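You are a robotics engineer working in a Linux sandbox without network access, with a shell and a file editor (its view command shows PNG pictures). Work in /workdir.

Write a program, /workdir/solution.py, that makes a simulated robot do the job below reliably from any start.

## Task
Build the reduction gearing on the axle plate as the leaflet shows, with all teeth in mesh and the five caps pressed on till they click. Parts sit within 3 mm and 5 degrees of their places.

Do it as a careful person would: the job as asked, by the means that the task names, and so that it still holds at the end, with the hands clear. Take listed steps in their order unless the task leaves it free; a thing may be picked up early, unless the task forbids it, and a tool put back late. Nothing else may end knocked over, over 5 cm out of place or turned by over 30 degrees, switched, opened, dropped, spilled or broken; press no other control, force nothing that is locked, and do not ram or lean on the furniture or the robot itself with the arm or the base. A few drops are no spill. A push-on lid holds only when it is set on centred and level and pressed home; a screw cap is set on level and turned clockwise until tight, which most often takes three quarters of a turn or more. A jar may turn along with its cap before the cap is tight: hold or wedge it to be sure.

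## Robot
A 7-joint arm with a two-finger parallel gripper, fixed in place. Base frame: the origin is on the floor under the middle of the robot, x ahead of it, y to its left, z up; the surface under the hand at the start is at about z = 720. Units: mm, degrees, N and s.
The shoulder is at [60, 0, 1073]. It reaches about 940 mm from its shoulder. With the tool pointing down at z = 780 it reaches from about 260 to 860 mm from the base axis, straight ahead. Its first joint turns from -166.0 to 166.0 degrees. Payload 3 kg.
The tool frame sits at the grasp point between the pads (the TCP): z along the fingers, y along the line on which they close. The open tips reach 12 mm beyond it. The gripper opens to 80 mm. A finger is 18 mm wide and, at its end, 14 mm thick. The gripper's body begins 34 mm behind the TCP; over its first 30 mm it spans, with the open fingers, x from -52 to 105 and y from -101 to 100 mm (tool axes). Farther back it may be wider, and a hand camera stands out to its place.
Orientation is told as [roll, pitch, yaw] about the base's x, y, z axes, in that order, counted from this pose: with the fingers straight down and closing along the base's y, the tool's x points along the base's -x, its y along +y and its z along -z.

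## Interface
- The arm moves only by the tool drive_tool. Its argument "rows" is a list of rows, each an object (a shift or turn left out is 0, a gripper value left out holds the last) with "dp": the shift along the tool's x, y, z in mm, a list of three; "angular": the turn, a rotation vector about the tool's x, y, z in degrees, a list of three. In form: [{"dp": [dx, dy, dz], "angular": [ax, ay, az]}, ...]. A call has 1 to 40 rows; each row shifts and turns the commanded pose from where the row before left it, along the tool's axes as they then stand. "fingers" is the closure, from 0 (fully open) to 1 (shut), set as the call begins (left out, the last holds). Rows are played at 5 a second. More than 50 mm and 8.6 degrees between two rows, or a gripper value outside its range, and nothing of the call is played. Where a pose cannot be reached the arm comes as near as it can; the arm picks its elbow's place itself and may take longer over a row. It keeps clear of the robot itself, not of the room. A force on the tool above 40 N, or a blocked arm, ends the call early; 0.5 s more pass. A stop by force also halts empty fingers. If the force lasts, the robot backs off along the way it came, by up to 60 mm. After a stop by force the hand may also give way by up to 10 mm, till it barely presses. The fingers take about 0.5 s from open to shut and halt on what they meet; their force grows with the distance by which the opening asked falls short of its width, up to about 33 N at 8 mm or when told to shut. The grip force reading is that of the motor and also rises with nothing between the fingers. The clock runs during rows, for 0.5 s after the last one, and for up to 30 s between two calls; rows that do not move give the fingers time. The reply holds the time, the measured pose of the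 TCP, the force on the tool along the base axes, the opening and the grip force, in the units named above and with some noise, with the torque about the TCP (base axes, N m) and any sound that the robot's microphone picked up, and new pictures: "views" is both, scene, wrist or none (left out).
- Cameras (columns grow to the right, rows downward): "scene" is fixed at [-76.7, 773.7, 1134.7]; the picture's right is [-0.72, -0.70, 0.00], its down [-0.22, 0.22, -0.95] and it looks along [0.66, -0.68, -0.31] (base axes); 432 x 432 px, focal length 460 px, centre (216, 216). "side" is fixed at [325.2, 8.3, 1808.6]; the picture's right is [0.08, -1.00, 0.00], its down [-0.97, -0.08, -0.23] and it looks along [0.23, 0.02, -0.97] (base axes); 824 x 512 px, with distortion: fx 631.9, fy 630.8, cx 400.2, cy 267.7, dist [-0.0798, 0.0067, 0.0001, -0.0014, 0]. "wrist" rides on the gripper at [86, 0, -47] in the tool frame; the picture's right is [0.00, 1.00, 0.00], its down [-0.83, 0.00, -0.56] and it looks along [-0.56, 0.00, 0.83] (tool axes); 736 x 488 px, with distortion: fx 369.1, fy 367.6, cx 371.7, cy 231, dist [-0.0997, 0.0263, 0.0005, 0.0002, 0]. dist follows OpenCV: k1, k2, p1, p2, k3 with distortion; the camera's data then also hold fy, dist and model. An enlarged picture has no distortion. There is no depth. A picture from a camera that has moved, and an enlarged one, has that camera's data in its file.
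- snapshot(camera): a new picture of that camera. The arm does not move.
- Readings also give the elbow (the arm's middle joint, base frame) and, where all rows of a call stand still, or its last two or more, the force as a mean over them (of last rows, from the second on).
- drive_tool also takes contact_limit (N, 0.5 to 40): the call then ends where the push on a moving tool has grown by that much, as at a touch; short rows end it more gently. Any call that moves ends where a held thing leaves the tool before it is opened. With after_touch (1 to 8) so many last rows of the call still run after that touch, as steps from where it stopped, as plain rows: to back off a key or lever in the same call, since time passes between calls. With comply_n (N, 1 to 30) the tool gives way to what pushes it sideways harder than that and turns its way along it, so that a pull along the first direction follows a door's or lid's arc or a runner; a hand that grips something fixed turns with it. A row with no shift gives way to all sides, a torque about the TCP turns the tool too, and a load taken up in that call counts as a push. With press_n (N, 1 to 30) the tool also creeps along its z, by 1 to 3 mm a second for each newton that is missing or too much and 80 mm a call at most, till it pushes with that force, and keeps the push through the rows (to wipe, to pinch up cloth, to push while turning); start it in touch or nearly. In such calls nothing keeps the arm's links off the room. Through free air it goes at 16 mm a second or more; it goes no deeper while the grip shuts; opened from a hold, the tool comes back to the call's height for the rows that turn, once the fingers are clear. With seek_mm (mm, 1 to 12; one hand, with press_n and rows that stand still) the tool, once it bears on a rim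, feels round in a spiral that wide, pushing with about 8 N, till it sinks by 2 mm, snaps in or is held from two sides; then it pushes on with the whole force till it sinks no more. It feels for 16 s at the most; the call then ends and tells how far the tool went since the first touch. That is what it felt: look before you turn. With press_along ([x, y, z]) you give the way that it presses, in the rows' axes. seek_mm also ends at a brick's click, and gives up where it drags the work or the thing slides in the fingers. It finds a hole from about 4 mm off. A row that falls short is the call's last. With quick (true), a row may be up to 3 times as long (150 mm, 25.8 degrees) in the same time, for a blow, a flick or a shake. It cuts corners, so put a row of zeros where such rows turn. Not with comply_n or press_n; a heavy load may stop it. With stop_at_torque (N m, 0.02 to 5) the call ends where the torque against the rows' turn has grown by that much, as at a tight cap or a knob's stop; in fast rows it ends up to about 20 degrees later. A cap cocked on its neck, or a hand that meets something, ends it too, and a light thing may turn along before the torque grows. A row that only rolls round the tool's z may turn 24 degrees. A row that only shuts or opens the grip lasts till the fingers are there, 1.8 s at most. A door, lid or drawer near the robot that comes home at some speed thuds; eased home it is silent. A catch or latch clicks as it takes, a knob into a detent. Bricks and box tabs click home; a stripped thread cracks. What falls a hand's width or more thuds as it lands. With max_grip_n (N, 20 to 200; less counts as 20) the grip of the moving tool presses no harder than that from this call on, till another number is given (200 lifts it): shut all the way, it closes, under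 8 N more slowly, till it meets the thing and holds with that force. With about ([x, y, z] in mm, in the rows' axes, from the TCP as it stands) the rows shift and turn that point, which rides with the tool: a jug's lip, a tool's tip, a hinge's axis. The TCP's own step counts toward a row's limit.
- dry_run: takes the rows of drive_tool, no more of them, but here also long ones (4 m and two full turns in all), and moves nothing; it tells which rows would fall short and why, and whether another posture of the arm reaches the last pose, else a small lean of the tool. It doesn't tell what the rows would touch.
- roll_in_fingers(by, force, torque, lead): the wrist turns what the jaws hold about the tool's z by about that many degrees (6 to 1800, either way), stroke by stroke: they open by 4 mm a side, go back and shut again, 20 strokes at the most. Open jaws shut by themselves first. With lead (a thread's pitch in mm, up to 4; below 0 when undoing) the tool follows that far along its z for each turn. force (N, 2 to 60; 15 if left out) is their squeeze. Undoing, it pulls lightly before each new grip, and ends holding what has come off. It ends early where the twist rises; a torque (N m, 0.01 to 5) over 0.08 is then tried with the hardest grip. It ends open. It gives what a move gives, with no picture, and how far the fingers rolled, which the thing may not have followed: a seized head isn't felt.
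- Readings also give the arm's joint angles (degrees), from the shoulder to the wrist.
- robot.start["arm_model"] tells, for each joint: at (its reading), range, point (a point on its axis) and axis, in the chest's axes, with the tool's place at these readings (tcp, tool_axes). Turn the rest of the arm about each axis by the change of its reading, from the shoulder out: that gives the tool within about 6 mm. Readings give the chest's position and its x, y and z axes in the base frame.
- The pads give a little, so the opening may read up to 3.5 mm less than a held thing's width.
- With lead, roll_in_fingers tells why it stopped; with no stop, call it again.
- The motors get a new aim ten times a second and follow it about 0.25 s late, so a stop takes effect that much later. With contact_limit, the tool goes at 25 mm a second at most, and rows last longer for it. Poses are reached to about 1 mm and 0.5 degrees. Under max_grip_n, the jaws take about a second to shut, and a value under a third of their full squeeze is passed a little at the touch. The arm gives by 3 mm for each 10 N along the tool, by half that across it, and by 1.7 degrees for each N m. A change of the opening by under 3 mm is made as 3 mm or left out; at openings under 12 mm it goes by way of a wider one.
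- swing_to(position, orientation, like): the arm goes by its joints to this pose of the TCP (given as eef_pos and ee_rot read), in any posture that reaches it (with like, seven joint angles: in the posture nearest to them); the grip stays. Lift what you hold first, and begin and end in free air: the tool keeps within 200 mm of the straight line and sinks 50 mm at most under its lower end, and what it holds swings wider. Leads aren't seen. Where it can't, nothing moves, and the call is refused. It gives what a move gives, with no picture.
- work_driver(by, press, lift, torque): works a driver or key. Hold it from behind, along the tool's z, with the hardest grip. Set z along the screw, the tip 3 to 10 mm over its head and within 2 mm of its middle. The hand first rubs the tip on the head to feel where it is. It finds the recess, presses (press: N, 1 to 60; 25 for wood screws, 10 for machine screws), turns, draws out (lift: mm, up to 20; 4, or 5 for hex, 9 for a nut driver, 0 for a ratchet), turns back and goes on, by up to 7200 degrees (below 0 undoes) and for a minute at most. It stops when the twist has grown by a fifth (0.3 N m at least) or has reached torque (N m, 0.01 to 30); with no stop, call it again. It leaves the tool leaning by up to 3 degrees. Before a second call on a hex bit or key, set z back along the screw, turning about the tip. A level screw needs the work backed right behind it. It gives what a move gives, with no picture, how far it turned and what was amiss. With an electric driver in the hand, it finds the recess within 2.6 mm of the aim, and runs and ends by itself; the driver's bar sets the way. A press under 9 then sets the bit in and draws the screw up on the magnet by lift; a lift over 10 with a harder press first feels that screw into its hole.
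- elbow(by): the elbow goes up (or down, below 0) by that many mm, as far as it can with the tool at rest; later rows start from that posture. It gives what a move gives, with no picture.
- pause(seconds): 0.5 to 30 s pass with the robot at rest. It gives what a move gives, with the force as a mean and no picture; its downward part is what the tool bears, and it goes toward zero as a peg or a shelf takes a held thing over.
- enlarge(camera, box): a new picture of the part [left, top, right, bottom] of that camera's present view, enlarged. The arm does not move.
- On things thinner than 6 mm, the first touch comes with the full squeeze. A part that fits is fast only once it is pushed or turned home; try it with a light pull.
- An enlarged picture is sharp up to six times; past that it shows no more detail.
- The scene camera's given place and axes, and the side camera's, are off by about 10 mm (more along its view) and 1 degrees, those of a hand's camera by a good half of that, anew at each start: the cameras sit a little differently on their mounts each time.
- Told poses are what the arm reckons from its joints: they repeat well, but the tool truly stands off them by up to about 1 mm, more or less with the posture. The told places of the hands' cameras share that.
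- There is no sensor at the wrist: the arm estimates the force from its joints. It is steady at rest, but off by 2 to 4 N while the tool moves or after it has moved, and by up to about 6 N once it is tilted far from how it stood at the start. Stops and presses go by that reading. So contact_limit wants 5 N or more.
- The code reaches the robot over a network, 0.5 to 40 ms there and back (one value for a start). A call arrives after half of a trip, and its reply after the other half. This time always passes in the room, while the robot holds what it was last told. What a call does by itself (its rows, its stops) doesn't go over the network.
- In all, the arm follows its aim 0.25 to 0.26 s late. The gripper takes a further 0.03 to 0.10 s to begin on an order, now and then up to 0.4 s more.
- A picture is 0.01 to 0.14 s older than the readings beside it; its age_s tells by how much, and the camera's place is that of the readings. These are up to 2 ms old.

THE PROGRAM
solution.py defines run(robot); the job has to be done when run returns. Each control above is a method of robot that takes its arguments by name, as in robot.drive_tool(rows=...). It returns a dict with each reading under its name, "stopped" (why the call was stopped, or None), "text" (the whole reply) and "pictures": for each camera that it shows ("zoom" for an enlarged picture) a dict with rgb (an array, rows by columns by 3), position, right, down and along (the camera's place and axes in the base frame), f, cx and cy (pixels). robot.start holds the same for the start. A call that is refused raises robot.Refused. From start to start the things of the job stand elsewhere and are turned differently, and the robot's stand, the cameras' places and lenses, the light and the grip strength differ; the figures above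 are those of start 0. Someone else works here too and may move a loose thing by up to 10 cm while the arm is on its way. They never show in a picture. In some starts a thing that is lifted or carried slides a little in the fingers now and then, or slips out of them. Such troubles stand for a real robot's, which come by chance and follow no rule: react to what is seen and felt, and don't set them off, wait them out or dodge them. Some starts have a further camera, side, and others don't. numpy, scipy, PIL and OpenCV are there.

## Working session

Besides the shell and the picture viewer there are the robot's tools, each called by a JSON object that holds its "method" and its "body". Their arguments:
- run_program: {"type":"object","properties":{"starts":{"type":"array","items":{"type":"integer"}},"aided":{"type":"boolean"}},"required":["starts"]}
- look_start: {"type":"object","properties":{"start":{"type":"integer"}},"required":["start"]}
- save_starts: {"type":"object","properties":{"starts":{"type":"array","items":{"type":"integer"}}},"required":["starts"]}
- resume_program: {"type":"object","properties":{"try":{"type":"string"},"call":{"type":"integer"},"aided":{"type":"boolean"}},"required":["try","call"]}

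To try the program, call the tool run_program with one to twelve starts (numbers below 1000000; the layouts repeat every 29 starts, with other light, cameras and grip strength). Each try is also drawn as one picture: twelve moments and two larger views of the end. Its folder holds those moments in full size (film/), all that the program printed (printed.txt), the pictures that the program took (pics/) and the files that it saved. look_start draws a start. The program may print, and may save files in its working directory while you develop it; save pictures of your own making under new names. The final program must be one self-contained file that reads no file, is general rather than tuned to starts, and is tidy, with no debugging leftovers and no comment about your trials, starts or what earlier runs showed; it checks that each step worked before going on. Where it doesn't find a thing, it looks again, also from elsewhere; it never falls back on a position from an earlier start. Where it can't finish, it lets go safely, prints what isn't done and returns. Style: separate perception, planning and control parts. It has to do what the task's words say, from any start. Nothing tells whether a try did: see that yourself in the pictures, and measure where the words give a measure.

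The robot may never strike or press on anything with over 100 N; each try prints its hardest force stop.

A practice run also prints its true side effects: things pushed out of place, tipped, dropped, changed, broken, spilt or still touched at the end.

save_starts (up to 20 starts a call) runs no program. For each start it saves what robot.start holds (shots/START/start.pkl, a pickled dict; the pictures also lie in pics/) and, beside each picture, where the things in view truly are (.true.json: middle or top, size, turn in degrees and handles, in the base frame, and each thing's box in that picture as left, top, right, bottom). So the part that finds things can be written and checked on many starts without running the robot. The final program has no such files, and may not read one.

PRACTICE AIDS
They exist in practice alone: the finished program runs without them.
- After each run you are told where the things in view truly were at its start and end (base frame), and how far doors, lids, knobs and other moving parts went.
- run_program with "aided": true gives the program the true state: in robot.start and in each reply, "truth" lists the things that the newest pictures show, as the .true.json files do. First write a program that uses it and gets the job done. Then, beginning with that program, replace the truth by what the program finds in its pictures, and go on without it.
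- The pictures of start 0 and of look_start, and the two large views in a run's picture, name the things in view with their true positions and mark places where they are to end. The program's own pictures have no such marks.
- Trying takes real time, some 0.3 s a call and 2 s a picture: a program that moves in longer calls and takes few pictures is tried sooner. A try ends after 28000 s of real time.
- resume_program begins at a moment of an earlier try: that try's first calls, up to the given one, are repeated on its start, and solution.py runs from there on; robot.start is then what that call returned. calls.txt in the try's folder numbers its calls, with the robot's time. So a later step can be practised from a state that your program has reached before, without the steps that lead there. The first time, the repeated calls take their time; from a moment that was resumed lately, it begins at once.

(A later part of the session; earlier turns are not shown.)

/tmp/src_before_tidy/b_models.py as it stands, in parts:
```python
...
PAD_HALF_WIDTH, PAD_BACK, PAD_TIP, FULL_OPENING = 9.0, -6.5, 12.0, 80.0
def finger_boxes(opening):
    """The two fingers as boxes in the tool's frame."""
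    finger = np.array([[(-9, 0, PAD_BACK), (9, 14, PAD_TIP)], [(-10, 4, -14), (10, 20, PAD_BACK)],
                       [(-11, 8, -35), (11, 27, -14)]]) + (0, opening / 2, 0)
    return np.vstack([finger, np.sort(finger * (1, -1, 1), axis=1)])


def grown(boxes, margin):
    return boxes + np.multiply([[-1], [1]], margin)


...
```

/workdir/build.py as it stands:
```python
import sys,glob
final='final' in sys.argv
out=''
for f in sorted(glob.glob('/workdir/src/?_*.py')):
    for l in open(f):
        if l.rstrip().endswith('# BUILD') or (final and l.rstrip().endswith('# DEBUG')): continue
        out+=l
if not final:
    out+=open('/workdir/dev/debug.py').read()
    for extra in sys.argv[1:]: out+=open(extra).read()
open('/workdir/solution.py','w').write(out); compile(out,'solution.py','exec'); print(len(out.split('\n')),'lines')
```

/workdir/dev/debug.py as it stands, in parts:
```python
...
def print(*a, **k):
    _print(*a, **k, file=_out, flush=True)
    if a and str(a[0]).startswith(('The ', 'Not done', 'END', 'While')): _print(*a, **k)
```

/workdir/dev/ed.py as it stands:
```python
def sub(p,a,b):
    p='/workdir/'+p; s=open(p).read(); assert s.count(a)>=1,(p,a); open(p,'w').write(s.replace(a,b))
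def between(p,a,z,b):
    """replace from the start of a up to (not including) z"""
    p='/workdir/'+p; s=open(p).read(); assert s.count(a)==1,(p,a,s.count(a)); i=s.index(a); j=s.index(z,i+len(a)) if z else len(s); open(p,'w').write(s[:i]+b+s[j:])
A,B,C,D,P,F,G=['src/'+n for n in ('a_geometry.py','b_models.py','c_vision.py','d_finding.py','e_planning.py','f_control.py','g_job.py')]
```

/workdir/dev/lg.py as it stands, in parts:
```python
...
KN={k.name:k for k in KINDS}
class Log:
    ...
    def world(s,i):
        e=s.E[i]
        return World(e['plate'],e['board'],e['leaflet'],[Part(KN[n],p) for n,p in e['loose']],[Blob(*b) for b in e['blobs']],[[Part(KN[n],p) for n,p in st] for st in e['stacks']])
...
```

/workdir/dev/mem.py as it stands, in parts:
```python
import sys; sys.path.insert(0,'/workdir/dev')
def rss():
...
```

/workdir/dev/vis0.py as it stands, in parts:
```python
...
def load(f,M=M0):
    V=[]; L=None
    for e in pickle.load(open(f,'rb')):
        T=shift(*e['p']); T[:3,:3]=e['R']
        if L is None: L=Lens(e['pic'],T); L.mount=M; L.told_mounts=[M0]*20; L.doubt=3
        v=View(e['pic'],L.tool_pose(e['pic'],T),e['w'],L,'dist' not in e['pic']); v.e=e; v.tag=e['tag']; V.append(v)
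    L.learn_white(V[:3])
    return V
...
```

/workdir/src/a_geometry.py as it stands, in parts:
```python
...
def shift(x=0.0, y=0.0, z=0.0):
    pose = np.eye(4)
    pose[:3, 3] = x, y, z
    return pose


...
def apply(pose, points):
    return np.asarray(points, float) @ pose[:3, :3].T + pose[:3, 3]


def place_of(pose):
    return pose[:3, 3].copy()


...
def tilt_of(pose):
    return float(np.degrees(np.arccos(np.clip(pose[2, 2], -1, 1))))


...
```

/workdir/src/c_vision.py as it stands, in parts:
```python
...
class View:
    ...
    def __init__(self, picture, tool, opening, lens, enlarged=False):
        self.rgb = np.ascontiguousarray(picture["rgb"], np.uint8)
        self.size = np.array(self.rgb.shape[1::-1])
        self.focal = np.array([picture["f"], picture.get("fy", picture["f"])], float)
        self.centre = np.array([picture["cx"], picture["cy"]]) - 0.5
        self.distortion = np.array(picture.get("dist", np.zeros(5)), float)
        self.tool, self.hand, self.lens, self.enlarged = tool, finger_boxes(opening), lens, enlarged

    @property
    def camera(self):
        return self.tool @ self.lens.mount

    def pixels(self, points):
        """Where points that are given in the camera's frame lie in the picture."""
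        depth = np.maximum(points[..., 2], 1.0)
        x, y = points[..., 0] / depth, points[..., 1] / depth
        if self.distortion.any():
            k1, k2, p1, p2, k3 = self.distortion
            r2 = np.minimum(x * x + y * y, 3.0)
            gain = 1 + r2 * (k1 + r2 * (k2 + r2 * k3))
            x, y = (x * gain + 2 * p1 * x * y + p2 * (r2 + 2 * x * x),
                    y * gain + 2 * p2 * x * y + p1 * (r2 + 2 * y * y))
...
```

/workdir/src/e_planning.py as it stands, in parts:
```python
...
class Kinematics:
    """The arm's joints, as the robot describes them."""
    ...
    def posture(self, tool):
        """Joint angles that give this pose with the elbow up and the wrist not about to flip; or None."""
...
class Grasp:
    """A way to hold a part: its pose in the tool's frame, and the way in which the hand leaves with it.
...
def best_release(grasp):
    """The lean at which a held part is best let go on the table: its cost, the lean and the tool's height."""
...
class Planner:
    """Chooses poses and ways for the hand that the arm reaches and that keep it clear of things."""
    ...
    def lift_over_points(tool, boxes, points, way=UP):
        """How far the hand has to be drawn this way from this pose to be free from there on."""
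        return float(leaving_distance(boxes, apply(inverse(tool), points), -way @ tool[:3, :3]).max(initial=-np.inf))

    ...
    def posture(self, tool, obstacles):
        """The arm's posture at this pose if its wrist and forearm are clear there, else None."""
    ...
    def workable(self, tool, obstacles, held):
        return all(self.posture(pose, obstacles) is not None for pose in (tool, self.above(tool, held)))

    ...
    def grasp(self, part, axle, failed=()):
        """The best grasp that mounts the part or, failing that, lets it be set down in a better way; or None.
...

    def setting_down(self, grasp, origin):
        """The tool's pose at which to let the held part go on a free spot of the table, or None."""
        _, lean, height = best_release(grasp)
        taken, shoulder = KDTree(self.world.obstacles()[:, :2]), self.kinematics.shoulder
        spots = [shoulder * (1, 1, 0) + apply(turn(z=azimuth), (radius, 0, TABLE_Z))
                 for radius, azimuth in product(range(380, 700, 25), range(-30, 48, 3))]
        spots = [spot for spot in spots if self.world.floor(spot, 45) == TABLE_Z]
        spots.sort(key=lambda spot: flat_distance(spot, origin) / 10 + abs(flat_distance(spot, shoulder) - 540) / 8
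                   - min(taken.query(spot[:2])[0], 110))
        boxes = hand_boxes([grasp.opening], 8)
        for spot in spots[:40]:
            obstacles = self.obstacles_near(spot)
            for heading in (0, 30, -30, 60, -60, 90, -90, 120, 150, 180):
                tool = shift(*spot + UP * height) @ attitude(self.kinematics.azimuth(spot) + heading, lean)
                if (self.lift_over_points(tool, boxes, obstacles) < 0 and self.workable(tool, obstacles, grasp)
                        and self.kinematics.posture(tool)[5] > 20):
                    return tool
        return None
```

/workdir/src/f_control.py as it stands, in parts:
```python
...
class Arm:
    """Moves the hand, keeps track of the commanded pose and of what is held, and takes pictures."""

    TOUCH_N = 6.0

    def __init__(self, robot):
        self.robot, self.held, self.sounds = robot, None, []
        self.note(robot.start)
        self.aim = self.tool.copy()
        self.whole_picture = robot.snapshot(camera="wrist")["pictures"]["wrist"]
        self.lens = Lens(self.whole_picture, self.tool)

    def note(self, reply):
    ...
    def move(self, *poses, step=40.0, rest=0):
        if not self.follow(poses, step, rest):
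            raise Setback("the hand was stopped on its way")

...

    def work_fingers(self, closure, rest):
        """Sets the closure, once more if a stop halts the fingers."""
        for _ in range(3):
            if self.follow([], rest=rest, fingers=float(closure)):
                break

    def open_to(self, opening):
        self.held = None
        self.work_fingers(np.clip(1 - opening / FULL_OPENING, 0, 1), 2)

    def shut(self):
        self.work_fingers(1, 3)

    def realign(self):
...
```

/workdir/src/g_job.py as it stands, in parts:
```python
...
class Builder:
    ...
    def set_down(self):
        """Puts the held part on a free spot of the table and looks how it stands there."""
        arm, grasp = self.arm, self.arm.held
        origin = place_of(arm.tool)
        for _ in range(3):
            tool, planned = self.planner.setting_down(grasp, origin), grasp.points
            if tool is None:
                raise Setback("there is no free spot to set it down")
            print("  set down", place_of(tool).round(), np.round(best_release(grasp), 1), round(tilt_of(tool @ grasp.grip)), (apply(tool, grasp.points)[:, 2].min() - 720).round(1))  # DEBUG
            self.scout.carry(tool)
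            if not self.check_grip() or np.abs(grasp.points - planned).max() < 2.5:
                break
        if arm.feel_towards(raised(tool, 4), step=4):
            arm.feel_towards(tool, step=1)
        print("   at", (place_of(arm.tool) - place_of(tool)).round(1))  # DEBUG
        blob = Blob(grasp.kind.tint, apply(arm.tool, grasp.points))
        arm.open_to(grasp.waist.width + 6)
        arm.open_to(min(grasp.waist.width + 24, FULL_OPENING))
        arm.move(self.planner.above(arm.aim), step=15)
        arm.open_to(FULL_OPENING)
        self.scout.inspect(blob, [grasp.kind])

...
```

View /workdir/pics/a.png

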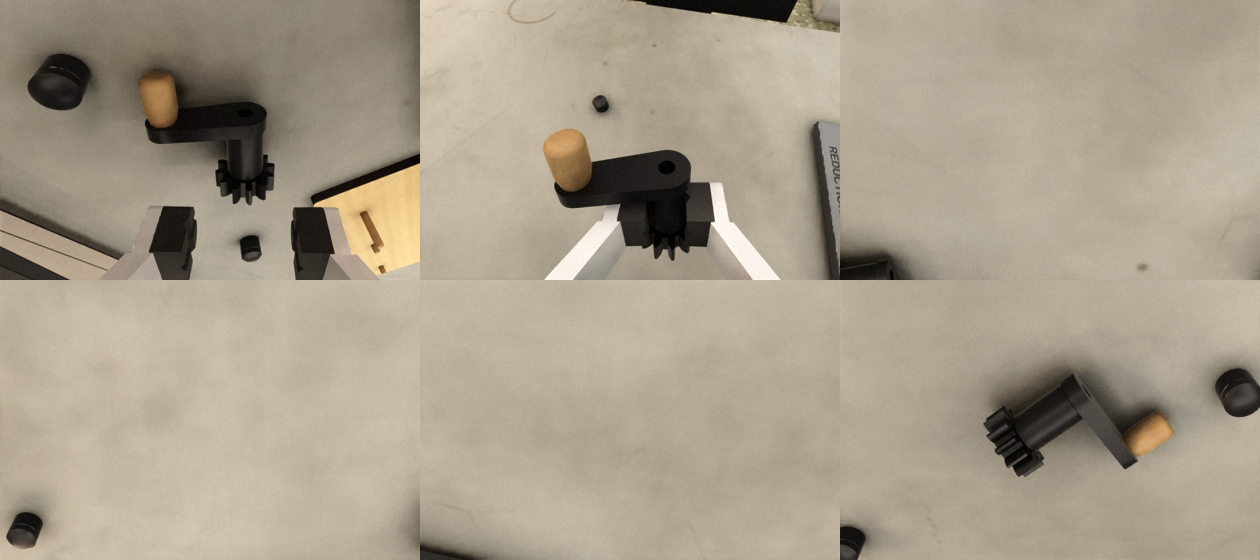

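```bash
cd /workdir && cat > /tmp/e.py <<'E'
import sys; sys.path.insert(0,'/workdir/dev')
from ed import *
sub(P,'''    def setting_down(self, grasp, origin):''','''    def backed_off(self, tool, grasp):
        """The pose straight behind this one from which the opened hand rises without catching the part."""
        boxes, points = grown(finger_boxes(grasp.wide_open), (4, 4, 14)), apply(tool, grasp.points)
        poses = (tool @ shift(z=-back) for back in range(0, 80, 5))
        return next((pose for pose in poses if self.lift_over_points(pose, boxes, points) < 0), tool)

    def setting_down(self, grasp, origin):''')
sub(P,'''                if (self.lift_over_points(tool, boxes, obstacles) < 0 and self.workable(tool, obstacles, grasp)
                        and self.kinematics.posture(tool)[5] > 20):
''','''                if all(self.lift_over_points(pose, boxes, obstacles) < 0 and self.workable(pose, obstacles, grasp)
                       and self.kinematics.posture(pose)[5] > 20 for pose in (tool, self.backed_off(tool, grasp))):
''')
sub(P,'''    @property
    def box(self):''','''    @property
    def wide_open(self):
        return min(self.waist.width + 24, FULL_OPENING)

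    @property
    def box(self):''')
sub(G,'''        arm.open_to(min(grasp.waist.width + 24, FULL_OPENING))
''','''        arm.open_to(grasp.wide_open)
        arm.move(self.planner.backed_off(arm.aim, grasp), step=8)
''')
E
python /tmp/e.py; cat > dev/so.py <<'E'
import sys; sys.path.insert(0,'/workdir/dev')
from lg import *
for run in sorted(glob.glob('/workdir/runs/0[12]*')):
    if not os.path.exists(run+'/log.pkl') or run[-12:].strip('s/')<'019': continue
    try: L=Log(os.path.basename(run))
    except Exception: continue
    for i,e in enumerate(L.E):
        if e['tag']=='check_grip' and e['held'] and tilt_of(e['held'][1])<175:
            k=KN[e['held'][0]]; w=L.world(i); waist=min(k.waists,key=lambda x:abs(x.width-1-e['w']))
            g=Grasp(k,waist,e['held'][1],waist.width+18,False); P=Planner(Kinematics(L.start),w,None)
            t0=time.time(); t=P.setting_down(g,place_of(e['tool']))
            print(os.path.basename(run),i,k.name,waist.width,np.round(best_release(g),0),None if t is None else (place_of(t).round(),round(np.linalg.norm(place_of(P.backed_off(t,g))-place_of(t)))),'%.1f'%(time.time()-t0))
E
python dev/so.py; grep -n -i "limit\|stopped" runs/025_start148/calls.txt | head -5; sed -n 1,3p runs/025_start148/calls.txt
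```

```text
020_start33 98 medium spacer 16 [ 0. 28. 17.] (array([509., 326., 737.]), 0) 0.2
020_start33 164 blue gear 55.8 [ 25. -70.  37.] (array([583., -83., 757.]), 0) 0.0
020_start33 172 hand crank 12 [ 0. 24. 55.] (array([452., 392., 775.]), 10) 0.1
020_start39 172 green gear 51.8 [ 28. -68.  35.] (array([664., -32., 755.]), 0) 0.0
020_start39 194 green gear 51.8 [ 26. -76.  43.] (array([665.,   0., 763.]), 0) 0.0
020_start39 289 axle cap 15 [  1. -50.  17.] (array([589., -28., 737.]), 0) 0.0
023_start58 100 short spacer 16 [  0. -22.  16.] (array([435., 338., 736.]), 0) 0.0
023_start58 108 short spacer 16 [ 0. 22. 16.] (array([435., 338., 736.]), 0) 0.1
023_start58 158 blue gear 55.8 [ 24. -78.  45.] (array([454., 227., 765.]), 0) 0.0
023_start58 257 axle cap 15 [ 10. -50.  16.] (array([ 564., -164.,  736.]), 0) 0.0
023_start59 182 green gear 51.8 [ 41. -58.  27.] (array([562.,  53., 747.]), 0) 0.0
023_start60 92 extra long spacer 16 [  3. -58.  24.] (array([ 524., -124.,  744.]), 0) 0.0
023_start60 124 axle cap 15 [  0. -12.  16.] (array([ 564., -164.,  736.]), 0) 0.0
023_start60 161 axle cap 15 [  0. -28.  17.] (array([ 603., -115.,  737.]), 0) 0.0
023_start60 187 axle cap 14 [40.  0. 16.] (array([ 603., -115.,  736.]), 0) 0.0
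023_start60 191 axle cap 15 [  6. -52.  17.] (array([ 603., -115.,  737.]), 0) 0.0
023_start60 217 axle cap 14 [40.  0. 16.] (array([ 603., -115.,  736.]), 0) 0.0
023_start60 221 axle cap 15 [  6. -50.  16.] (array([ 603., -115.,  736.]), 0) 0.0
023_start62 66 medium spacer 16 [ 0. 28. 16.] (array([491., 349., 736.]), 0) 0.1
023_start62 101 hand crank 12 [ 0. 24. 55.] (array([453., 392., 775.]), 10) 0.1
023_start62 165 axle cap 15 [ 45. -50.  16.] (array([614., -29., 736.]), 0) 0.0
023_start62 169 axle cap 15 [  6. -52.  17.] (array([614., -29., 737.]), 0) 0.0
023_start66 126 axle cap 15 [ 12. -50.  16.] (array([ 603., -115.,  736.]), 0) 0.0
023_start66 148 axle cap 14 [40.  0. 15.] (array([ 603., -115.,  735.]), 0) 0.0
023_start66 152 axle cap 15 [  4. -50.  16.] (array([ 603., -115.,  736.]), 0) 0.0
023_start66 182 axle cap 15 [ 3. 34. 16.] (array([ 572., -137.,  736.]), 0) 0.1
023_start69 110 extra long spacer 16 [  1. -56.  23.] (array([453., 392., 743.]), 0) 0.0
023_start69 134 hand crank 12 [  8. -88.  57.] (array([453., 392., 777.]), 30) 0.1
024_start61 96 short spacer 16 [  0. -10.  15.] (array([ 476., -185.,  735.]), 0) 0.0
025_start116 62 short spacer 16 [ 0. 14. 15.] (array([435., 338., 735.]), 0) 0.1
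025_start120 69 medium spacer 16 [ 0. 24. 16.] (array([491., 349., 736.]), 0) 0.1
025_start120 101 hand crank 12 [ 0. 24. 55.] (array([452., 392., 775.]), 10) 0.1
025_start129 62 hand crank 12 [ 0. 12. 53.] (array([554., 252., 773.]), 10) 0.1
025_start129 66 short spacer 16 [  0. -42.  17.] (array([547., 131., 737.]), 0) 0.0
025_start148 96 medium spacer 16 [ 0. 20. 16.] (array([596., 144., 736.]), 0) 0.1
025_start148 150 hand crank 16 [ 15. -66.  33.] (array([505.,  95., 753.]), 30) 0.0
025_start148 175 hand crank 12 [  1. -88.  53.] (array([589., -28., 773.]), 30) 0.1
1 0.1 s snapshot
2 0.8 s drive_tool
3 1.7 s drive_tool
```

```bash
cd /workdir && python - <<'E'
import sys; sys.path.insert(0,'/workdir/dev')
from lg import *
L=Log('025_start148'); print(L.E[178]['call'],L.E[149]['call'],L.E[148]['call'])
E
n=$(python -c "
import pickle;print(pickle.load(open('runs/025_start148/log.pkl','rb'))['views'][178]['call'])"); sed -n "$((n-1)),$((n+7))p" runs/025_start148/calls.txt; cat dev/one.py; for r in 019_start10 019_start12 019_start5; do grep -B3 -A1 "passed its limit" runs/$r/out.txt | cut -c1-100; done
```

```text
828 688 682
827 1473.7 s drive_tool
828 1473.7 s enlarge
829 1474.5 s drive_tool
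830 1476.6 s drive_tool
831 1477.5 s drive_tool
832 1478.8 s drive_tool
833 1487.4 s drive_tool
834 1495.9 s drive_tool
835 1502.8 s drive_tool

Builder.ATTEMPTS = 8
def _main(b):
    b.persist(b.attempt, *b.steps[0]); b.withdraw()
#106   held [0.21 0.03 0.04] [0.2 0.1 0.1] 0.93 26.0
#107   plate [ 0.21 -0.02 -0.03] 720.4 -193.09 0.51
  down [0.2 0.5 0.8] -0.2 4.0 [-2.  1.  3.] 26.0
  STOP stopped in row 1: the force on the tool passed its limit at 40 N (the readings are from after
#108   plate [ 0.43  0.16 -0.15] 720.3 -193.1 0.6
STEP red gear 1
  grasp True 5.8 45.3 [ 0.   0.  18.6] 0 6.9
#74   pregrasp [ 0.12 -0.01 -0.  ] 0.1 1.88
  STOP stopped in row 1: the force on the tool passed its limit at 40 N (the readings are from after
  grip 37.6 [ 0.15  0.07 -0.7 ]
STEP red gear 1
  grasp True 5.8 45.3 [ 0.   0.  18.6] 0 6.9
#174   pregrasp [ 0.24 -0.06 -0.  ] -0.1 1.91
  STOP stopped in row 1: the force on the tool passed its limit at 40 N (the readings are from after
  grip 41.0 [ 0.02 -0.14 -0.6 ]
```

```bash
cd /workdir && cat > solution.py <<'E'
def run(robot):
    still=lambda n:[{"dp":[0,0,0]}]*n
    def show(t,r): print(t,r['time_s'],r['grip_width'],r['gripper_force'],r['wrist_force'],(r['stopped'] or '')[:70])
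    for k in range(4):
        show('soft',robot.drive_tool(rows=still(3),fingers=1,max_grip_n=150))
        show('  ..',robot.drive_tool(rows=still(3)))
        robot.drive_tool(rows=still(3),fingers=1-36/80)
    for k in range(4):
        show('hard',robot.drive_tool(rows=still(3),fingers=1,max_grip_n=200))
        show('  ..',robot.drive_tool(rows=still(3)))
        robot.drive_tool(rows=still(3),fingers=1-36/80)
    raise SystemExit(1)
E
```

```text
(no output)
```

{"method": "resume_program", "body": {"try": "025_start148", "call": 830}}

```text
start 148: the program crashed; ended at 1506 s after 24 calls; force stops 1, the hardest at 40 N; side effects: none; picture: runs/026_start148/film.png
truly, at the start (base frame, mm): axle plate middle [486.0, 275.0, 756.0], turned 1.0 degrees; short spacer middle [544.0, 130.0, 725.0], turned -127.0 degrees; short spacer middle [701.0, 273.0, 725.0], turned -19.0 degrees; medium spacer middle [642.0, 609.0, 729.0], turned 0.0 degrees; long spacer middle [501.0, 428.0, 733.0], turned 17.0 degrees; extra long spacer middle [437.0, 371.0, 737.0], turned -153.0 degrees; hand crank middle [811.0, 461.0, 749.0], turned 58.0 degrees; red gear middle [493.0, 146.0, 727.0], turned -180.0 degrees; yellow gear middle [754.0, -67.0, 727.0], turned -30.0 degrees; green gear middle [506.0, -44.0, 727.0], turned 131.0 degrees; blue gear middle [617.0, -200.0, 727.0], turned -116.0 degrees; axle cap middle [730.0, 375.0, 727.0], turned 124.0 degrees; axle cap middle [637.0, 75.0, 727.0], turned 126.0 degrees; axle cap middle [726.0, 205.0, 727.0], turned -128.0 degrees; axle cap middle [663.0, -117.0, 727.0], turned -112.0 degrees; axle cap middle [403.0, -5.0, 727.0], turned 73.0 degrees
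truly, at the end (base frame, mm): axle plate middle [486.0, 275.0, 756.0], turned 1.0 degrees; short spacer middle [434.0, 267.0, 738.0], turned -154.0 degrees; short spacer middle [463.0, 282.0, 738.0], turned -70.0 degrees; medium spacer middle [495.0, 267.0, 742.0], turned 67.0 degrees; long spacer middle [528.0, 284.0, 746.0], turned -4.0 degrees; extra long spacer middle [563.0, 268.0, 750.0], turned -149.0 degrees; hand crank middle [570.0, -27.0, 749.0], turned 175.0 degrees; red gear middle [463.0, 282.0, 750.0], turned 140.0 degrees; yellow gear middle [495.0, 268.0, 758.0], turned -40.0 degrees; green gear middle [528.0, 284.0, 766.0], turned 112.0 degrees; blue gear middle [563.0, 268.0, 774.0], turned -107.0 degrees; axle cap middle [730.0, 375.0, 727.0], turned 124.0 degrees; axle cap middle [637.0, 75.0, 727.0], turned 126.0 degrees; axle cap middle [726.0, 205.0, 727.0], turned -128.0 degrees; axle cap middle [663.0, -117.0, 727.0], turned -112.0 degrees; axle cap middle [403.0, -5.0, 727.0], turned 73.0 degrees
soft 1477.5 16.8 0.1 [-1.6, 1.2, -0.7] stopped in row 1: the force on the tool passed its limit at 40 N (the 
  .. 1478.6 17.9 17.7 [-1.7, 1.3, -0.7] 
soft 1481.2 17.0 43.9 [-1.5, 1.3, -0.6] 
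  .. 1482.3 17.0 43.3 [-1.6, 1.2, -0.7] 
soft 1485.0 16.8 43.9 [-1.5, 1.3, -0.8] 
  .. 1486.1 16.8 44.0 [-1.5, 1.2, -0.7] 
soft 1488.7 16.8 43.5 [-1.5, 1.2, -0.7] 
  .. 1489.8 16.8 44.4 [-1.5, 1.1, -0.7] 
hard 1492.5 16.8 44.3 [-1.4, 1.2, -0.7] 
  .. 1493.6 16.8 44.2 [-1.4, 1.1, -0.7] 
hard 1496.2 17.9 44.2 [-1.4, 1.1, -0.9] 
  .. 1497.3 17.9 43.9 [-1.4, 1.2, -0.8] 
hard 1500.0 17.0 44.4 [-1.5, 1.1, -0.9] 
  .. 1501.1 16.8 43.6 [-1.4, 1.2, -0.8] 
hard 1503.7 16.8 43.9 [-1.2, 1.0, -1.0] 
  .. 1504.8 16.8 44.5 [-1.1, 1.1, -1.0]
```

```bash
cd /workdir && cat > solution.py <<'E'
def run(robot):
    still=lambda n:[{"dp":[0,0,0]}]*n
    def show(t,r): print(t,r['time_s'],r['grip_width'],r['gripper_force'],r['wrist_force'],(r['stopped'] or '')[:70])
    show('soft',robot.drive_tool(rows=still(3),fingers=1,max_grip_n=20))
    show('full',robot.drive_tool(rows=still(3),fingers=1,max_grip_n=200))
    show('  ..',robot.drive_tool(rows=still(3)))
    raise SystemExit(1)
E
```

```text
(no output)
```

{"method": "resume_program", "body": {"try": "025_start148", "call": 830}}

```text
start 148: the program crashed; ended at 1481 s after 3 calls; force stops 0; side effects: gt crank is still touched; picture: runs/027_start148/film.png
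truly, at the start (base frame, mm): axle plate middle [486.0, 275.0, 756.0], turned 1.0 degrees; short spacer middle [544.0, 130.0, 725.0], turned -127.0 degrees; short spacer middle [701.0, 273.0, 725.0], turned -19.0 degrees; medium spacer middle [642.0, 609.0, 729.0], turned 0.0 degrees; long spacer middle [501.0, 428.0, 733.0], turned 17.0 degrees; extra long spacer middle [437.0, 371.0, 737.0], turned -153.0 degrees; hand crank middle [811.0, 461.0, 749.0], turned 58.0 degrees; red gear middle [493.0, 146.0, 727.0], turned -180.0 degrees; yellow gear middle [754.0, -67.0, 727.0], turned -30.0 degrees; green gear middle [506.0, -44.0, 727.0], turned 131.0 degrees; blue gear middle [617.0, -200.0, 727.0], turned -116.0 degrees; axle cap middle [730.0, 375.0, 727.0], turned 124.0 degrees; axle cap middle [637.0, 75.0, 727.0], turned 126.0 degrees; axle cap middle [726.0, 205.0, 727.0], turned -128.0 degrees; axle cap middle [663.0, -117.0, 727.0], turned -112.0 degrees; axle cap middle [403.0, -5.0, 727.0], turned 73.0 degrees
truly, at the end (base frame, mm): axle plate middle [486.0, 275.0, 756.0], turned 1.0 degrees; short spacer middle [434.0, 267.0, 738.0], turned -154.0 degrees; long spacer middle [528.0, 284.0, 746.0], turned -4.0 degrees; hand crank middle [569.0, -22.0, 749.0], turned 180.0 degrees; red gear middle [463.0, 282.0, 750.0], turned 140.0 degrees; yellow gear middle [495.0, 268.0, 758.0], turned -40.0 degrees; green gear middle [528.0, 284.0, 766.0], turned 112.0 degrees; blue gear middle [563.0, 268.0, 774.0], turned -107.0 degrees; axle cap middle [730.0, 375.0, 727.0], turned 124.0 degrees; axle cap middle [637.0, 75.0, 727.0], turned 126.0 degrees; axle cap middle [726.0, 205.0, 727.0], turned -128.0 degrees; axle cap middle [663.0, -117.0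, 727.0], turned -112.0 degrees; axle cap middle [403.0, -5.0, 727.0], turned 73.0 degrees; leaflet middle [900.0, 199.0, 853.0], turned -91.0 degrees
soft 1478.8 17.5 16.5 [-1.7, 0.7, 0.0] 
full 1479.9 17.0 44.5 [-1.9, 0.6, 0.0] 
  .. 1481.0 17.0 44.5 [-1.8, 0.6, -0.1]
```

```bash
cd /workdir && cat > /tmp/e.py <<'E'
import sys; sys.path.insert(0,'/workdir/dev')
from ed import *
sub(F,'def work_fingers(self, closure, rest):','def work_fingers(self, closure, rest, **options):')
sub(F,'fingers=float(closure)):','fingers=float(closure), **options):')
sub(F,'''        self.work_fingers(1, 3)
''','''        """Closes gently till the pads meet something, and only then squeezes fully."""
        for limit in (self.GENTLE_GRIP_N, self.FULL_GRIP_N):
            self.work_fingers(1, 3, max_grip_n=limit)
''')
sub(F,'''    TOUCH_N = 6.0
''','''    TOUCH_N, GENTLE_GRIP_N, FULL_GRIP_N = 6.0, 20, 200
''')
E
python /tmp/e.py; python build.py
```

```text
2367 lines
```

{"method": "run_program", "body": {"starts": [118,121,122,123,125,127,128,130,177]}}

```text
start 118: the program ran to its end; ended at 1356 s after 794 calls; force stops 0; side effects: none; picture: runs/028_start118/film.png
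truly, at the start (base frame, mm): axle plate middle [605.0, 104.0, 756.0], turned -88.0 degrees; short spacer middle [458.0, 39.0, 725.0], turned 101.0 degrees; short spacer middle [762.0, 155.0, 725.0], turned -69.0 degrees; medium spacer middle [429.0, 302.0, 729.0], turned 50.0 degrees; long spacer middle [453.0, 146.0, 733.0], turned -79.0 degrees; extra long spacer middle [719.0, 363.0, 737.0], turned 50.0 degrees; hand crank middle [750.0, 433.0, 749.0], turned -156.0 degrees; red gear middle [636.0, -57.0, 727.0], turned -162.0 degrees; yellow gear middle [647.0, -208.0, 727.0], turned -131.0 degrees; green gear middle [612.0, -295.0, 727.0], turned 169.0 degrees; blue gear middle [758.0, -9.0, 727.0], turned 168.0 degrees; axle cap middle [697.0, 215.0, 727.0], turned -143.0 degrees; axle cap middle [717.0, -149.0, 727.0], turned 52.0 degrees; axle cap middle [776.0, -95.0, 727.0], turned -105.0 degrees; axle cap middle [350.0, -100.0, 727.0], turned 161.0 degrees; axle cap middle [695.0, 112.0, 727.0], turned 166.0 degrees
truly, at the end (base frame, mm): axle plate middle [605.0, 104.0, 756.0], turned -88.0 degrees; short spacer middle [596.0, 156.0, 738.0], turned 177.0 degrees; short spacer middle [611.0, 128.0, 738.0], turned -150.0 degrees; medium spacer middle [597.0, 95.0, 742.0], turned 153.0 degrees; long spacer middle [613.0, 63.0, 746.0], turned 21.0 degrees; extra long spacer middle [599.0, 28.0, 750.0], turned 161.0 degrees; hand crank middle [595.0, 169.0, 772.0], turned -88.0 degrees; red gear middle [610.0, 128.0, 750.0], turned -75.0 degrees; yellow gear middle [597.0, 96.0, 758.0], turned -44.0 degrees; green gear middle [614.0, 63.0, 766.0], turned -109.0 degrees; blue gear middle [599.0, 28.0, 774.0], turned -136.0 degrees; axle cap middle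 [597.0, 95.0, 774.0], turned -103.0 degrees; axle cap middle [614.0, 63.0, 782.0], turned 134.0 degrees; axle cap middle [599.0, 27.0, 790.0], turned -22.0 degrees; axle cap middle [596.0, 156.0, 790.0], turned -121.0 degrees; axle cap middle [611.0, 127.0, 766.0], turned -107.0 degrees
The short spacer for axle 1: it doesn't show where it was; looking again.
END left 0 views 150 real 1217 cpu 103 MB 331

start 121: the program ran to its end; ended at 1556 s after 901 calls; force stops 0; side effects: none; picture: runs/028_start121/film.png
truly, at the start (base frame, mm): axle plate middle [578.0, 128.0, 756.0], turned -94.0 degrees; short spacer middle [528.0, 312.0, 725.0], turned -166.0 degrees; short spacer middle [458.0, 306.0, 725.0], turned 60.0 degrees; medium spacer middle [577.0, 340.0, 735.0], turned -49.0 degrees; long spacer middle [720.0, 234.0, 733.0], turned 172.0 degrees; extra long spacer middle [816.0, 432.0, 737.0], turned -139.0 degrees; hand crank middle [436.0, 59.0, 749.0], turned 50.0 degrees; red gear middle [630.0, -176.0, 727.0], turned -45.0 degrees; yellow gear middle [599.0, -44.0, 727.0], turned -147.0 degrees; green gear middle [440.0, 184.0, 727.0], turned -30.0 degrees; blue gear middle [714.0, 159.0, 727.0], turned -171.0 degrees; axle cap middle [679.0, 71.0, 727.0], turned 92.0 degrees; axle cap middle [755.0, 228.0, 727.0], turned 105.0 degrees; axle cap middle [784.0, -215.0, 727.0], turned 101.0 degrees; axle cap middle [789.0, -87.0, 727.0], turned -126.0 degrees; axle cap middle [711.0, -43.0, 727.0], turned 140.0 degrees
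truly, at the end (base frame, mm): axle plate middle [578.0, 128.0, 756.0], turned -94.0 degrees; short spacer middle [586.0, 150.0, 738.0], turned 93.0 degrees; short spacer middle [574.0, 180.0, 738.0], turned 86.0 degrees; medium spacer middle [569.0, 120.0, 742.0], turned 38.0 degrees; long spacer middle [582.0, 85.0, 746.0], turned -37.0 degrees; extra long spacer middle [563.0, 52.0, 750.0], turned 11.0 degrees; hand crank middle [575.0, 193.0, 772.0], turned -93.0 degrees; red gear middle [586.0, 150.0, 750.0], turned 45.0 degrees; yellow gear middle [569.0, 120.0, 758.0], turned -53.0 degrees; green gear middle [582.0, 86.0, 766.0], turned 5.0 degrees; blue gear middle [563.0, 52.0, 774.0], turned -114.0 degrees; axle cap middle [575.0, 180.0, 790.0], turned 87.0 degrees; axle cap middle [569.0, 120.0, 774.0], turned 163.0 degrees; axle cap middle [563.0, 52.0, 790.0], turned -177.0 degrees; axle cap middle [582.0, 86.0, 782.0], turned -43.0 degrees; axle cap middle [586.0, 150.0, 766.0], turned -153.0 degrees
The axle cap for axle 1: the axle cap is no longer between the fingers; looking again.
END left 0 views 167 real 1312 cpu 83 MB 339

start 122: the program ran to its end; ended at 1173 s after 697 calls; force stops 0; side effects: none; picture: runs/028_start122/film.png
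truly, at the start (base frame, mm): axle plate middle [602.0, 143.0, 756.0], turned -86.0 degrees; short spacer middle [540.0, 443.0, 727.0], turned 77.0 degrees; short spacer middle [461.0, 156.0, 725.0], turned 22.0 degrees; medium spacer middle [797.0, 236.0, 729.0], turned 171.0 degrees; long spacer middle [566.0, 293.0, 733.0], turned -28.0 degrees; extra long spacer middle [512.0, 54.0, 737.0], turned 130.0 degrees; hand crank middle [754.0, 340.0, 749.0], turned -42.0 degrees; red gear middle [734.0, -141.0, 727.0], turned -98.0 degrees; yellow gear middle [724.0, 25.0, 727.0], turned 0.0 degrees; green gear middle [674.0, -251.0, 727.0], turned 5.0 degrees; blue gear middle [744.0, 151.0, 727.0], turned -130.0 degrees; axle cap middle [783.0, -50.0, 727.0], turned -4.0 degrees; axle cap middle [700.0, 306.0, 727.0], turned 80.0 degrees; axle cap middle [422.0, -87.0, 727.0], turned -12.0 degrees; axle cap middle [752.0, -62.0, 727.0], turned -88.0 degrees; axle cap middle [533.0, -97.0, 727.0], turned 36.0 degrees
truly, at the end (base frame, mm): axle plate middle [602.0, 143.0, 756.0], turned -86.0 degrees; short spacer middle [607.0, 166.0, 738.0], turned 41.0 degrees; short spacer middle [591.0, 194.0, 738.0], turned 74.0 degrees; medium spacer middle [595.0, 133.0, 742.0], turned -80.0 degrees; long spacer middle [613.0, 101.0, 746.0], turned 71.0 degrees; extra long spacer middle [599.0, 65.0, 750.0], turned -74.0 degrees; hand crank middle [591.0, 207.0, 772.0], turned -88.0 degrees; red gear middle [608.0, 166.0, 750.0], turned -18.0 degrees; yellow gear middle [595.0, 133.0, 758.0], turned 76.0 degrees; green gear middle [613.0, 101.0, 766.0], turned 103.0 degrees; blue gear middle [599.0, 65.0, 774.0], turned -64.0 degrees; axle cap middle [599.0, 66.0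, 790.0], turned 70.0 degrees; axle cap middle [613.0, 102.0, 782.0], turned 126.0 degrees; axle cap middle [591.0, 194.0, 790.0], turned 74.0 degrees; axle cap middle [595.0, 133.0, 774.0], turned -7.0 degrees; axle cap middle [607.0, 166.0, 766.0], turned 121.0 degrees
END left 0 views 129 real 1009 cpu 46 MB 328

start 123: the program ran to its end; ended at 1319 s after 778 calls; force stops 0; side effects: none; picture: runs/028_start123/film.png
truly, at the start (base frame, mm): axle plate middle [648.0, 114.0, 756.0], turned -89.0 degrees; short spacer middle [741.0, 195.0, 725.0], turned 154.0 degrees; short spacer middle [795.0, 422.0, 725.0], turned 51.0 degrees; medium spacer middle [573.0, 444.0, 729.0], turned 175.0 degrees; long spacer middle [486.0, 426.0, 733.0], turned -18.0 degrees; extra long spacer middle [730.0, 434.0, 743.0], turned 154.0 degrees; hand crank middle [625.0, 398.0, 755.0], turned 4.0 degrees; red gear middle [467.0, 122.0, 727.0], turned -36.0 degrees; yellow gear middle [762.0, 85.0, 727.0], turned -144.0 degrees; green gear middle [739.0, -96.0, 727.0], turned -78.0 degrees; blue gear middle [485.0, -48.0, 727.0], turned -146.0 degrees; axle cap middle [795.0, -124.0, 727.0], turned 98.0 degrees; axle cap middle [717.0, -168.0, 727.0], turned 90.0 degrees; axle cap middle [809.0, 218.0, 727.0], turned 176.0 degrees; axle cap middle [555.0, -109.0, 727.0], turned -106.0 degrees; axle cap middle [695.0, -323.0, 727.0], turned 133.0 degrees
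truly, at the end (base frame, mm): axle plate middle [630.0, 173.0, 756.0], turned -89.0 degrees; short spacer middle [622.0, 224.0, 738.0], turned -156.0 degrees; short spacer middle [636.0, 196.0, 738.0], turned 31.0 degrees; medium spacer middle [622.0, 164.0, 742.0], turned -175.0 degrees; long spacer middle [639.0, 131.0, 746.0], turned 51.0 degrees; extra long spacer middle [623.0, 96.0, 750.0], turned -80.0 degrees; hand crank middle [622.0, 237.0, 772.0], turned -88.0 degrees; red gear middle [636.0, 195.0, 750.0], turned 14.0 degrees; yellow gear middle [623.0, 164.0, 758.0], turned -77.0 degrees; green gear middle [639.0, 131.0, 766.0], turned -20.0 degrees; blue gear middle [623.0, 96.0, 774.0], turned -67.0 degrees; axle cap middle [639.0, 131.0, 782.0], turned -177.0 degrees; axle cap middle [636.0, 195.0, 766.0], turned 174.0 degrees; axle cap middle [623.0, 96.0, 790.0], turned -109.0 degrees; axle cap middle [622.0, 224.0, 790.0], turned -21.0 degrees; axle cap middle [623.0, 164.0, 774.0], turned -132.0 degrees
The short spacer for axle 1: the axle plate doesn't show clearly; looking again.
END left 0 views 145 real 1132 cpu 62 MB 336

start 125: the program ran to its end; ended at 1395 s after 802 calls; force stops 0; side effects: none; picture: runs/028_start125/film.png
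truly, at the start (base frame, mm): axle plate middle [638.0, 65.0, 756.0], turned -89.0 degrees; short spacer middle [688.0, 365.0, 731.0], turned 56.0 degrees; short spacer middle [782.0, 222.0, 725.0], turned -146.0 degrees; medium spacer middle [543.0, 36.0, 729.0], turned -55.0 degrees; long spacer middle [581.0, -84.0, 733.0], turned 142.0 degrees; extra long spacer middle [491.0, 224.0, 737.0], turned 38.0 degrees; hand crank middle [778.0, 307.0, 749.0], turned 117.0 degrees; red gear middle [651.0, -184.0, 727.0], turned -6.0 degrees; yellow gear middle [767.0, -60.0, 727.0], turned -56.0 degrees; green gear middle [531.0, -152.0, 727.0], turned -104.0 degrees; blue gear middle [788.0, 99.0, 727.0], turned -173.0 degrees; axle cap middle [736.0, -214.0, 727.0], turned 177.0 degrees; axle cap middle [826.0, -257.0, 727.0], turned 79.0 degrees; axle cap middle [675.0, -72.0, 727.0], turned 154.0 degrees; axle cap middle [706.0, -319.0, 727.0], turned -140.0 degrees; axle cap middle [569.0, -281.0, 727.0], turned 102.0 degrees
truly, at the end (base frame, mm): axle plate middle [638.0, 65.0, 756.0], turned -89.0 degrees; short spacer middle [630.0, 117.0, 738.0], turned 98.0 degrees; short spacer middle [644.0, 88.0, 738.0], turned 171.0 degrees; medium spacer middle [630.0, 57.0, 742.0], turned 84.0 degrees; long spacer middle [647.0, 24.0, 746.0], turned -43.0 degrees; extra long spacer middle [631.0, -11.0, 750.0], turned 137.0 degrees; hand crank middle [630.0, 130.0, 772.0], turned -89.0 degrees; red gear middle [644.0, 88.0, 750.0], turned 68.0 degrees; yellow gear middle [630.0, 57.0, 758.0], turned 24.0 degrees; green gear middle [647.0, 24.0, 766.0], turned -10.0 degrees; blue gear middle [631.0, -11.0, 774.0], turned -72.0 degrees; axle cap middle [630.0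, 56.0, 774.0], turned -93.0 degrees; axle cap middle [631.0, -12.0, 790.0], turned -115.0 degrees; axle cap middle [644.0, 88.0, 766.0], turned -22.0 degrees; axle cap middle [646.0, 24.0, 782.0], turned -40.0 degrees; axle cap middle [630.0, 117.0, 790.0], turned -156.0 degrees
The blue gear for axle 5: the fingers didn't close on it; looking again.
END left 0 views 149 real 1211 cpu 62 MB 365

start 127: the program ran to its end; ended at 1382 s after 794 calls; force stops 0; side effects: none; picture: runs/028_start127/film.png
truly, at the start (base frame, mm): axle plate middle [458.0, 205.0, 756.0], turned 7.0 degrees; short spacer middle [507.0, 451.0, 725.0], turned -108.0 degrees; short spacer middle [580.0, 367.0, 731.0], turned 108.0 degrees; medium spacer middle [770.0, 232.0, 729.0], turned -20.0 degrees; long spacer middle [624.0, 225.0, 733.0], turned -103.0 degrees; extra long spacer middle [566.0, 304.0, 737.0], turned -122.0 degrees; hand crank middle [692.0, 457.0, 733.0], turned -137.0 degrees; red gear middle [788.0, -133.0, 727.0], turned 88.0 degrees; yellow gear middle [608.0, -145.0, 727.0], turned 8.0 degrees; green gear middle [813.0, -62.0, 727.0], turned -86.0 degrees; blue gear middle [470.0, -6.0, 727.0], turned -169.0 degrees; axle cap middle [668.0, 242.0, 727.0], turned 46.0 degrees; axle cap middle [627.0, 185.0, 727.0], turned 48.0 degrees; axle cap middle [594.0, -88.0, 727.0], turned 97.0 degrees; axle cap middle [520.0, -112.0, 727.0], turned 68.0 degrees; axle cap middle [740.0, -57.0, 727.0], turned 106.0 degrees
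truly, at the end (base frame, mm): axle plate middle [458.0, 205.0, 756.0], turned 7.0 degrees; short spacer middle [408.0, 191.0, 738.0], turned -148.0 degrees; short spacer middle [435.0, 209.0, 738.0], turned 84.0 degrees; medium spacer middle [468.0, 198.0, 742.0], turned 16.0 degrees; long spacer middle [498.0, 218.0, 746.0], turned -46.0 degrees; extra long spacer middle [535.0, 206.0, 750.0], turned -124.0 degrees; hand crank middle [395.0, 190.0, 772.0], turned 7.0 degrees; red gear middle [435.0, 209.0, 750.0], turned 74.0 degrees; yellow gear middle [468.0, 198.0, 758.0], turned 22.0 degrees; green gear middle [499.0, 218.0, 766.0], turned -121.0 degrees; blue gear middle [535.0, 206.0, 774.0], turned 177.0 degrees; axle cap middle [535.0, 206.0, 790.0], turned 8.0 degrees; axle cap middle [498.0, 218.0, 782.0], turned 24.0 degrees; axle cap middle [435.0, 208.0, 766.0], turned 93.0 degrees; axle cap middle [407.0, 191.0, 790.0], turned 66.0 degrees; axle cap middle [468.0, 198.0, 774.0], turned 75.0 degrees
The green gear for axle 4: the hand can't get at it; looking again.
END left 0 views 149 real 1207 cpu 100 MB 375

start 128: the program ran to its end; ended at 1175 s after 693 calls; force stops 0; side effects: none; picture: runs/028_start128/film.png
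truly, at the start (base frame, mm): axle plate middle [590.0, 100.0, 756.0], turned -90.0 degrees; short spacer middle [394.0, 118.0, 725.0], turned -15.0 degrees; short spacer middle [768.0, 331.0, 725.0], turned 45.0 degrees; medium spacer middle [685.0, 4.0, 729.0], turned -122.0 degrees; long spacer middle [509.0, 422.0, 733.0], turned 46.0 degrees; extra long spacer middle [720.0, 288.0, 737.0], turned 53.0 degrees; hand crank middle [722.0, 201.0, 749.0], turned 18.0 degrees; red gear middle [736.0, 124.0, 727.0], turned -17.0 degrees; yellow gear middle [592.0, -67.0, 727.0], turned 64.0 degrees; green gear middle [604.0, -171.0, 727.0], turned -144.0 degrees; blue gear middle [440.0, -175.0, 727.0], turned -46.0 degrees; axle cap middle [725.0, 15.0, 727.0], turned 130.0 degrees; axle cap middle [500.0, 72.0, 727.0], turned 158.0 degrees; axle cap middle [673.0, -268.0, 727.0], turned 21.0 degrees; axle cap middle [599.0, -259.0, 727.0], turned 6.0 degrees; axle cap middle [720.0, -196.0, 727.0], turned 105.0 degrees
truly, at the end (base frame, mm): axle plate middle [590.0, 100.0, 756.0], turned -90.0 degrees; short spacer middle [583.0, 152.0, 738.0], turned 35.0 degrees; short spacer middle [596.0, 123.0, 738.0], turned -46.0 degrees; medium spacer middle [582.0, 92.0, 742.0], turned -43.0 degrees; long spacer middle [597.0, 58.0, 746.0], turned 114.0 degrees; extra long spacer middle [581.0, 24.0, 750.0], turned 142.0 degrees; hand crank middle [583.0, 165.0, 772.0], turned -90.0 degrees; red gear middle [596.0, 123.0, 750.0], turned 13.0 degrees; yellow gear middle [582.0, 92.0, 758.0], turned 101.0 degrees; green gear middle [597.0, 58.0, 766.0], turned -50.0 degrees; blue gear middle [581.0, 24.0, 774.0], turned 42.0 degrees; axle cap middle [597.0, 58.0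, 782.0], turned -166.0 degrees; axle cap middle [583.0, 152.0, 790.0], turned -103.0 degrees; axle cap middle [582.0, 91.0, 774.0], turned 116.0 degrees; axle cap middle [597.0, 123.0, 766.0], turned 103.0 degrees; axle cap middle [581.0, 23.0, 790.0], turned -156.0 degrees
END left 0 views 130 real 1014 cpu 60 MB 339

start 130: the program ran to its end; ended at 1278 s after 762 calls; force stops 0; side effects: none; picture: runs/028_start130/film.png
truly, at the start (base frame, mm): axle plate middle [600.0, -3.0, 756.0], turned -90.0 degrees; short spacer middle [717.0, 62.0, 725.0], turned 57.0 degrees; short spacer middle [733.0, 348.0, 725.0], turned 105.0 degrees; medium spacer middle [411.0, 178.0, 729.0], turned 108.0 degrees; long spacer middle [481.0, 47.0, 733.0], turned -88.0 degrees; extra long spacer middle [544.0, 297.0, 743.0], turned -133.0 degrees; hand crank middle [801.0, 290.0, 749.0], turned 164.0 degrees; red gear middle [766.0, -201.0, 727.0], turned 73.0 degrees; yellow gear middle [459.0, -259.0, 727.0], turned -170.0 degrees; green gear middle [678.0, -162.0, 727.0], turned -88.0 degrees; blue gear middle [755.0, -6.0, 727.0], turned -23.0 degrees; axle cap middle [495.0, -44.0, 727.0], turned -172.0 degrees; axle cap middle [577.0, -338.0, 727.0], turned -20.0 degrees; axle cap middle [517.0, 55.0, 727.0], turned -161.0 degrees; axle cap middle [708.0, -233.0, 727.0], turned -157.0 degrees; axle cap middle [580.0, -208.0, 727.0], turned 157.0 degrees
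truly, at the end (base frame, mm): axle plate middle [600.0, -3.0, 756.0], turned -90.0 degrees; short spacer middle [593.0, 50.0, 738.0], turned 114.0 degrees; short spacer middle [607.0, 20.0, 738.0], turned -12.0 degrees; medium spacer middle [593.0, -12.0, 742.0], turned 68.0 degrees; long spacer middle [609.0, -44.0, 746.0], turned 34.0 degrees; extra long spacer middle [592.0, -79.0, 750.0], turned -51.0 degrees; hand crank middle [593.0, 62.0, 772.0], turned -90.0 degrees; red gear middle [607.0, 20.0, 750.0], turned 175.0 degrees; yellow gear middle [593.0, -11.0, 758.0], turned -51.0 degrees; green gear middle [608.0, -45.0, 766.0], turned -19.0 degrees; blue gear middle [592.0, -80.0, 774.0], turned 42.0 degrees; axle cap middle [593.0, 49.0, 790.0], turned -94.0 degrees; axle cap middle [608.0, -44.0, 782.0], turned 88.0 degrees; axle cap middle [607.0, 20.0, 766.0], turned -89.0 degrees; axle cap middle [592.0, -79.0, 790.0], turned -65.0 degrees; axle cap middle [593.0, -11.0, 774.0], turned -137.0 degrees
The yellow gear for axle 3: the yellow gear is no longer between the fingers; looking again.
END left 0 views 146 real 1127 cpu 58 MB 329

start 177: the program ran to its end; ended at 1417 s after 838 calls; force stops 1, the hardest at 40 N; side effects: none; picture: runs/028_start177/film.png
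truly, at the start (base frame, mm): axle plate middle [486.0, 275.0, 756.0], turned 1.0 degrees; short spacer middle [544.0, 130.0, 725.0], turned -127.0 degrees; short spacer middle [701.0, 273.0, 725.0], turned -19.0 degrees; medium spacer middle [642.0, 609.0, 729.0], turned 0.0 degrees; long spacer middle [501.0, 427.0, 733.0], turned 16.0 degrees; extra long spacer middle [437.0, 371.0, 737.0], turned -153.0 degrees; hand crank middle [811.0, 461.0, 749.0], turned 58.0 degrees; red gear middle [493.0, 146.0, 727.0], turned -180.0 degrees; yellow gear middle [754.0, -67.0, 727.0], turned -30.0 degrees; green gear middle [506.0, -45.0, 727.0], turned 131.0 degrees; blue gear middle [617.0, -200.0, 727.0], turned -117.0 degrees; axle cap middle [731.0, 375.0, 727.0], turned 124.0 degrees; axle cap middle [637.0, 75.0, 727.0], turned 126.0 degrees; axle cap middle [726.0, 204.0, 727.0], turned -128.0 degrees; axle cap middle [663.0, -117.0, 727.0], turned -112.0 degrees; axle cap middle [403.0, -5.0, 727.0], turned 73.0 degrees
truly, at the end (base frame, mm): axle plate middle [486.0, 275.0, 756.0], turned 1.0 degrees; short spacer middle [434.0, 267.0, 738.0], turned -157.0 degrees; short spacer middle [463.0, 281.0, 738.0], turned -58.0 degrees; medium spacer middle [495.0, 268.0, 742.0], turned 79.0 degrees; long spacer middle [528.0, 283.0, 746.0], turned 13.0 degrees; extra long spacer middle [563.0, 268.0, 750.0], turned -167.0 degrees; hand crank middle [421.0, 267.0, 772.0], turned 2.0 degrees; red gear middle [464.0, 281.0, 750.0], turned 139.0 degrees; yellow gear middle [495.0, 267.0, 758.0], turned -39.0 degrees; green gear middle [528.0, 284.0, 766.0], turned 112.0 degrees; blue gear middle [563.0, 268.0, 774.0], turned -108.0 degrees; axle cap middle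 [563.0, 268.0, 790.0], turned 80.0 degrees; axle cap middle [463.0, 281.0, 766.0], turned 102.0 degrees; axle cap middle [528.0, 283.0, 782.0], turned -159.0 degrees; axle cap middle [495.0, 267.0, 774.0], turned -119.0 degrees; axle cap middle [434.0, 267.0, 790.0], turned 58.0 degrees
The hand crank for axle 1: the hand crank is no longer between the fingers; looking again.
END left 0 views 156 real 1236 cpu 80 MB 368
```

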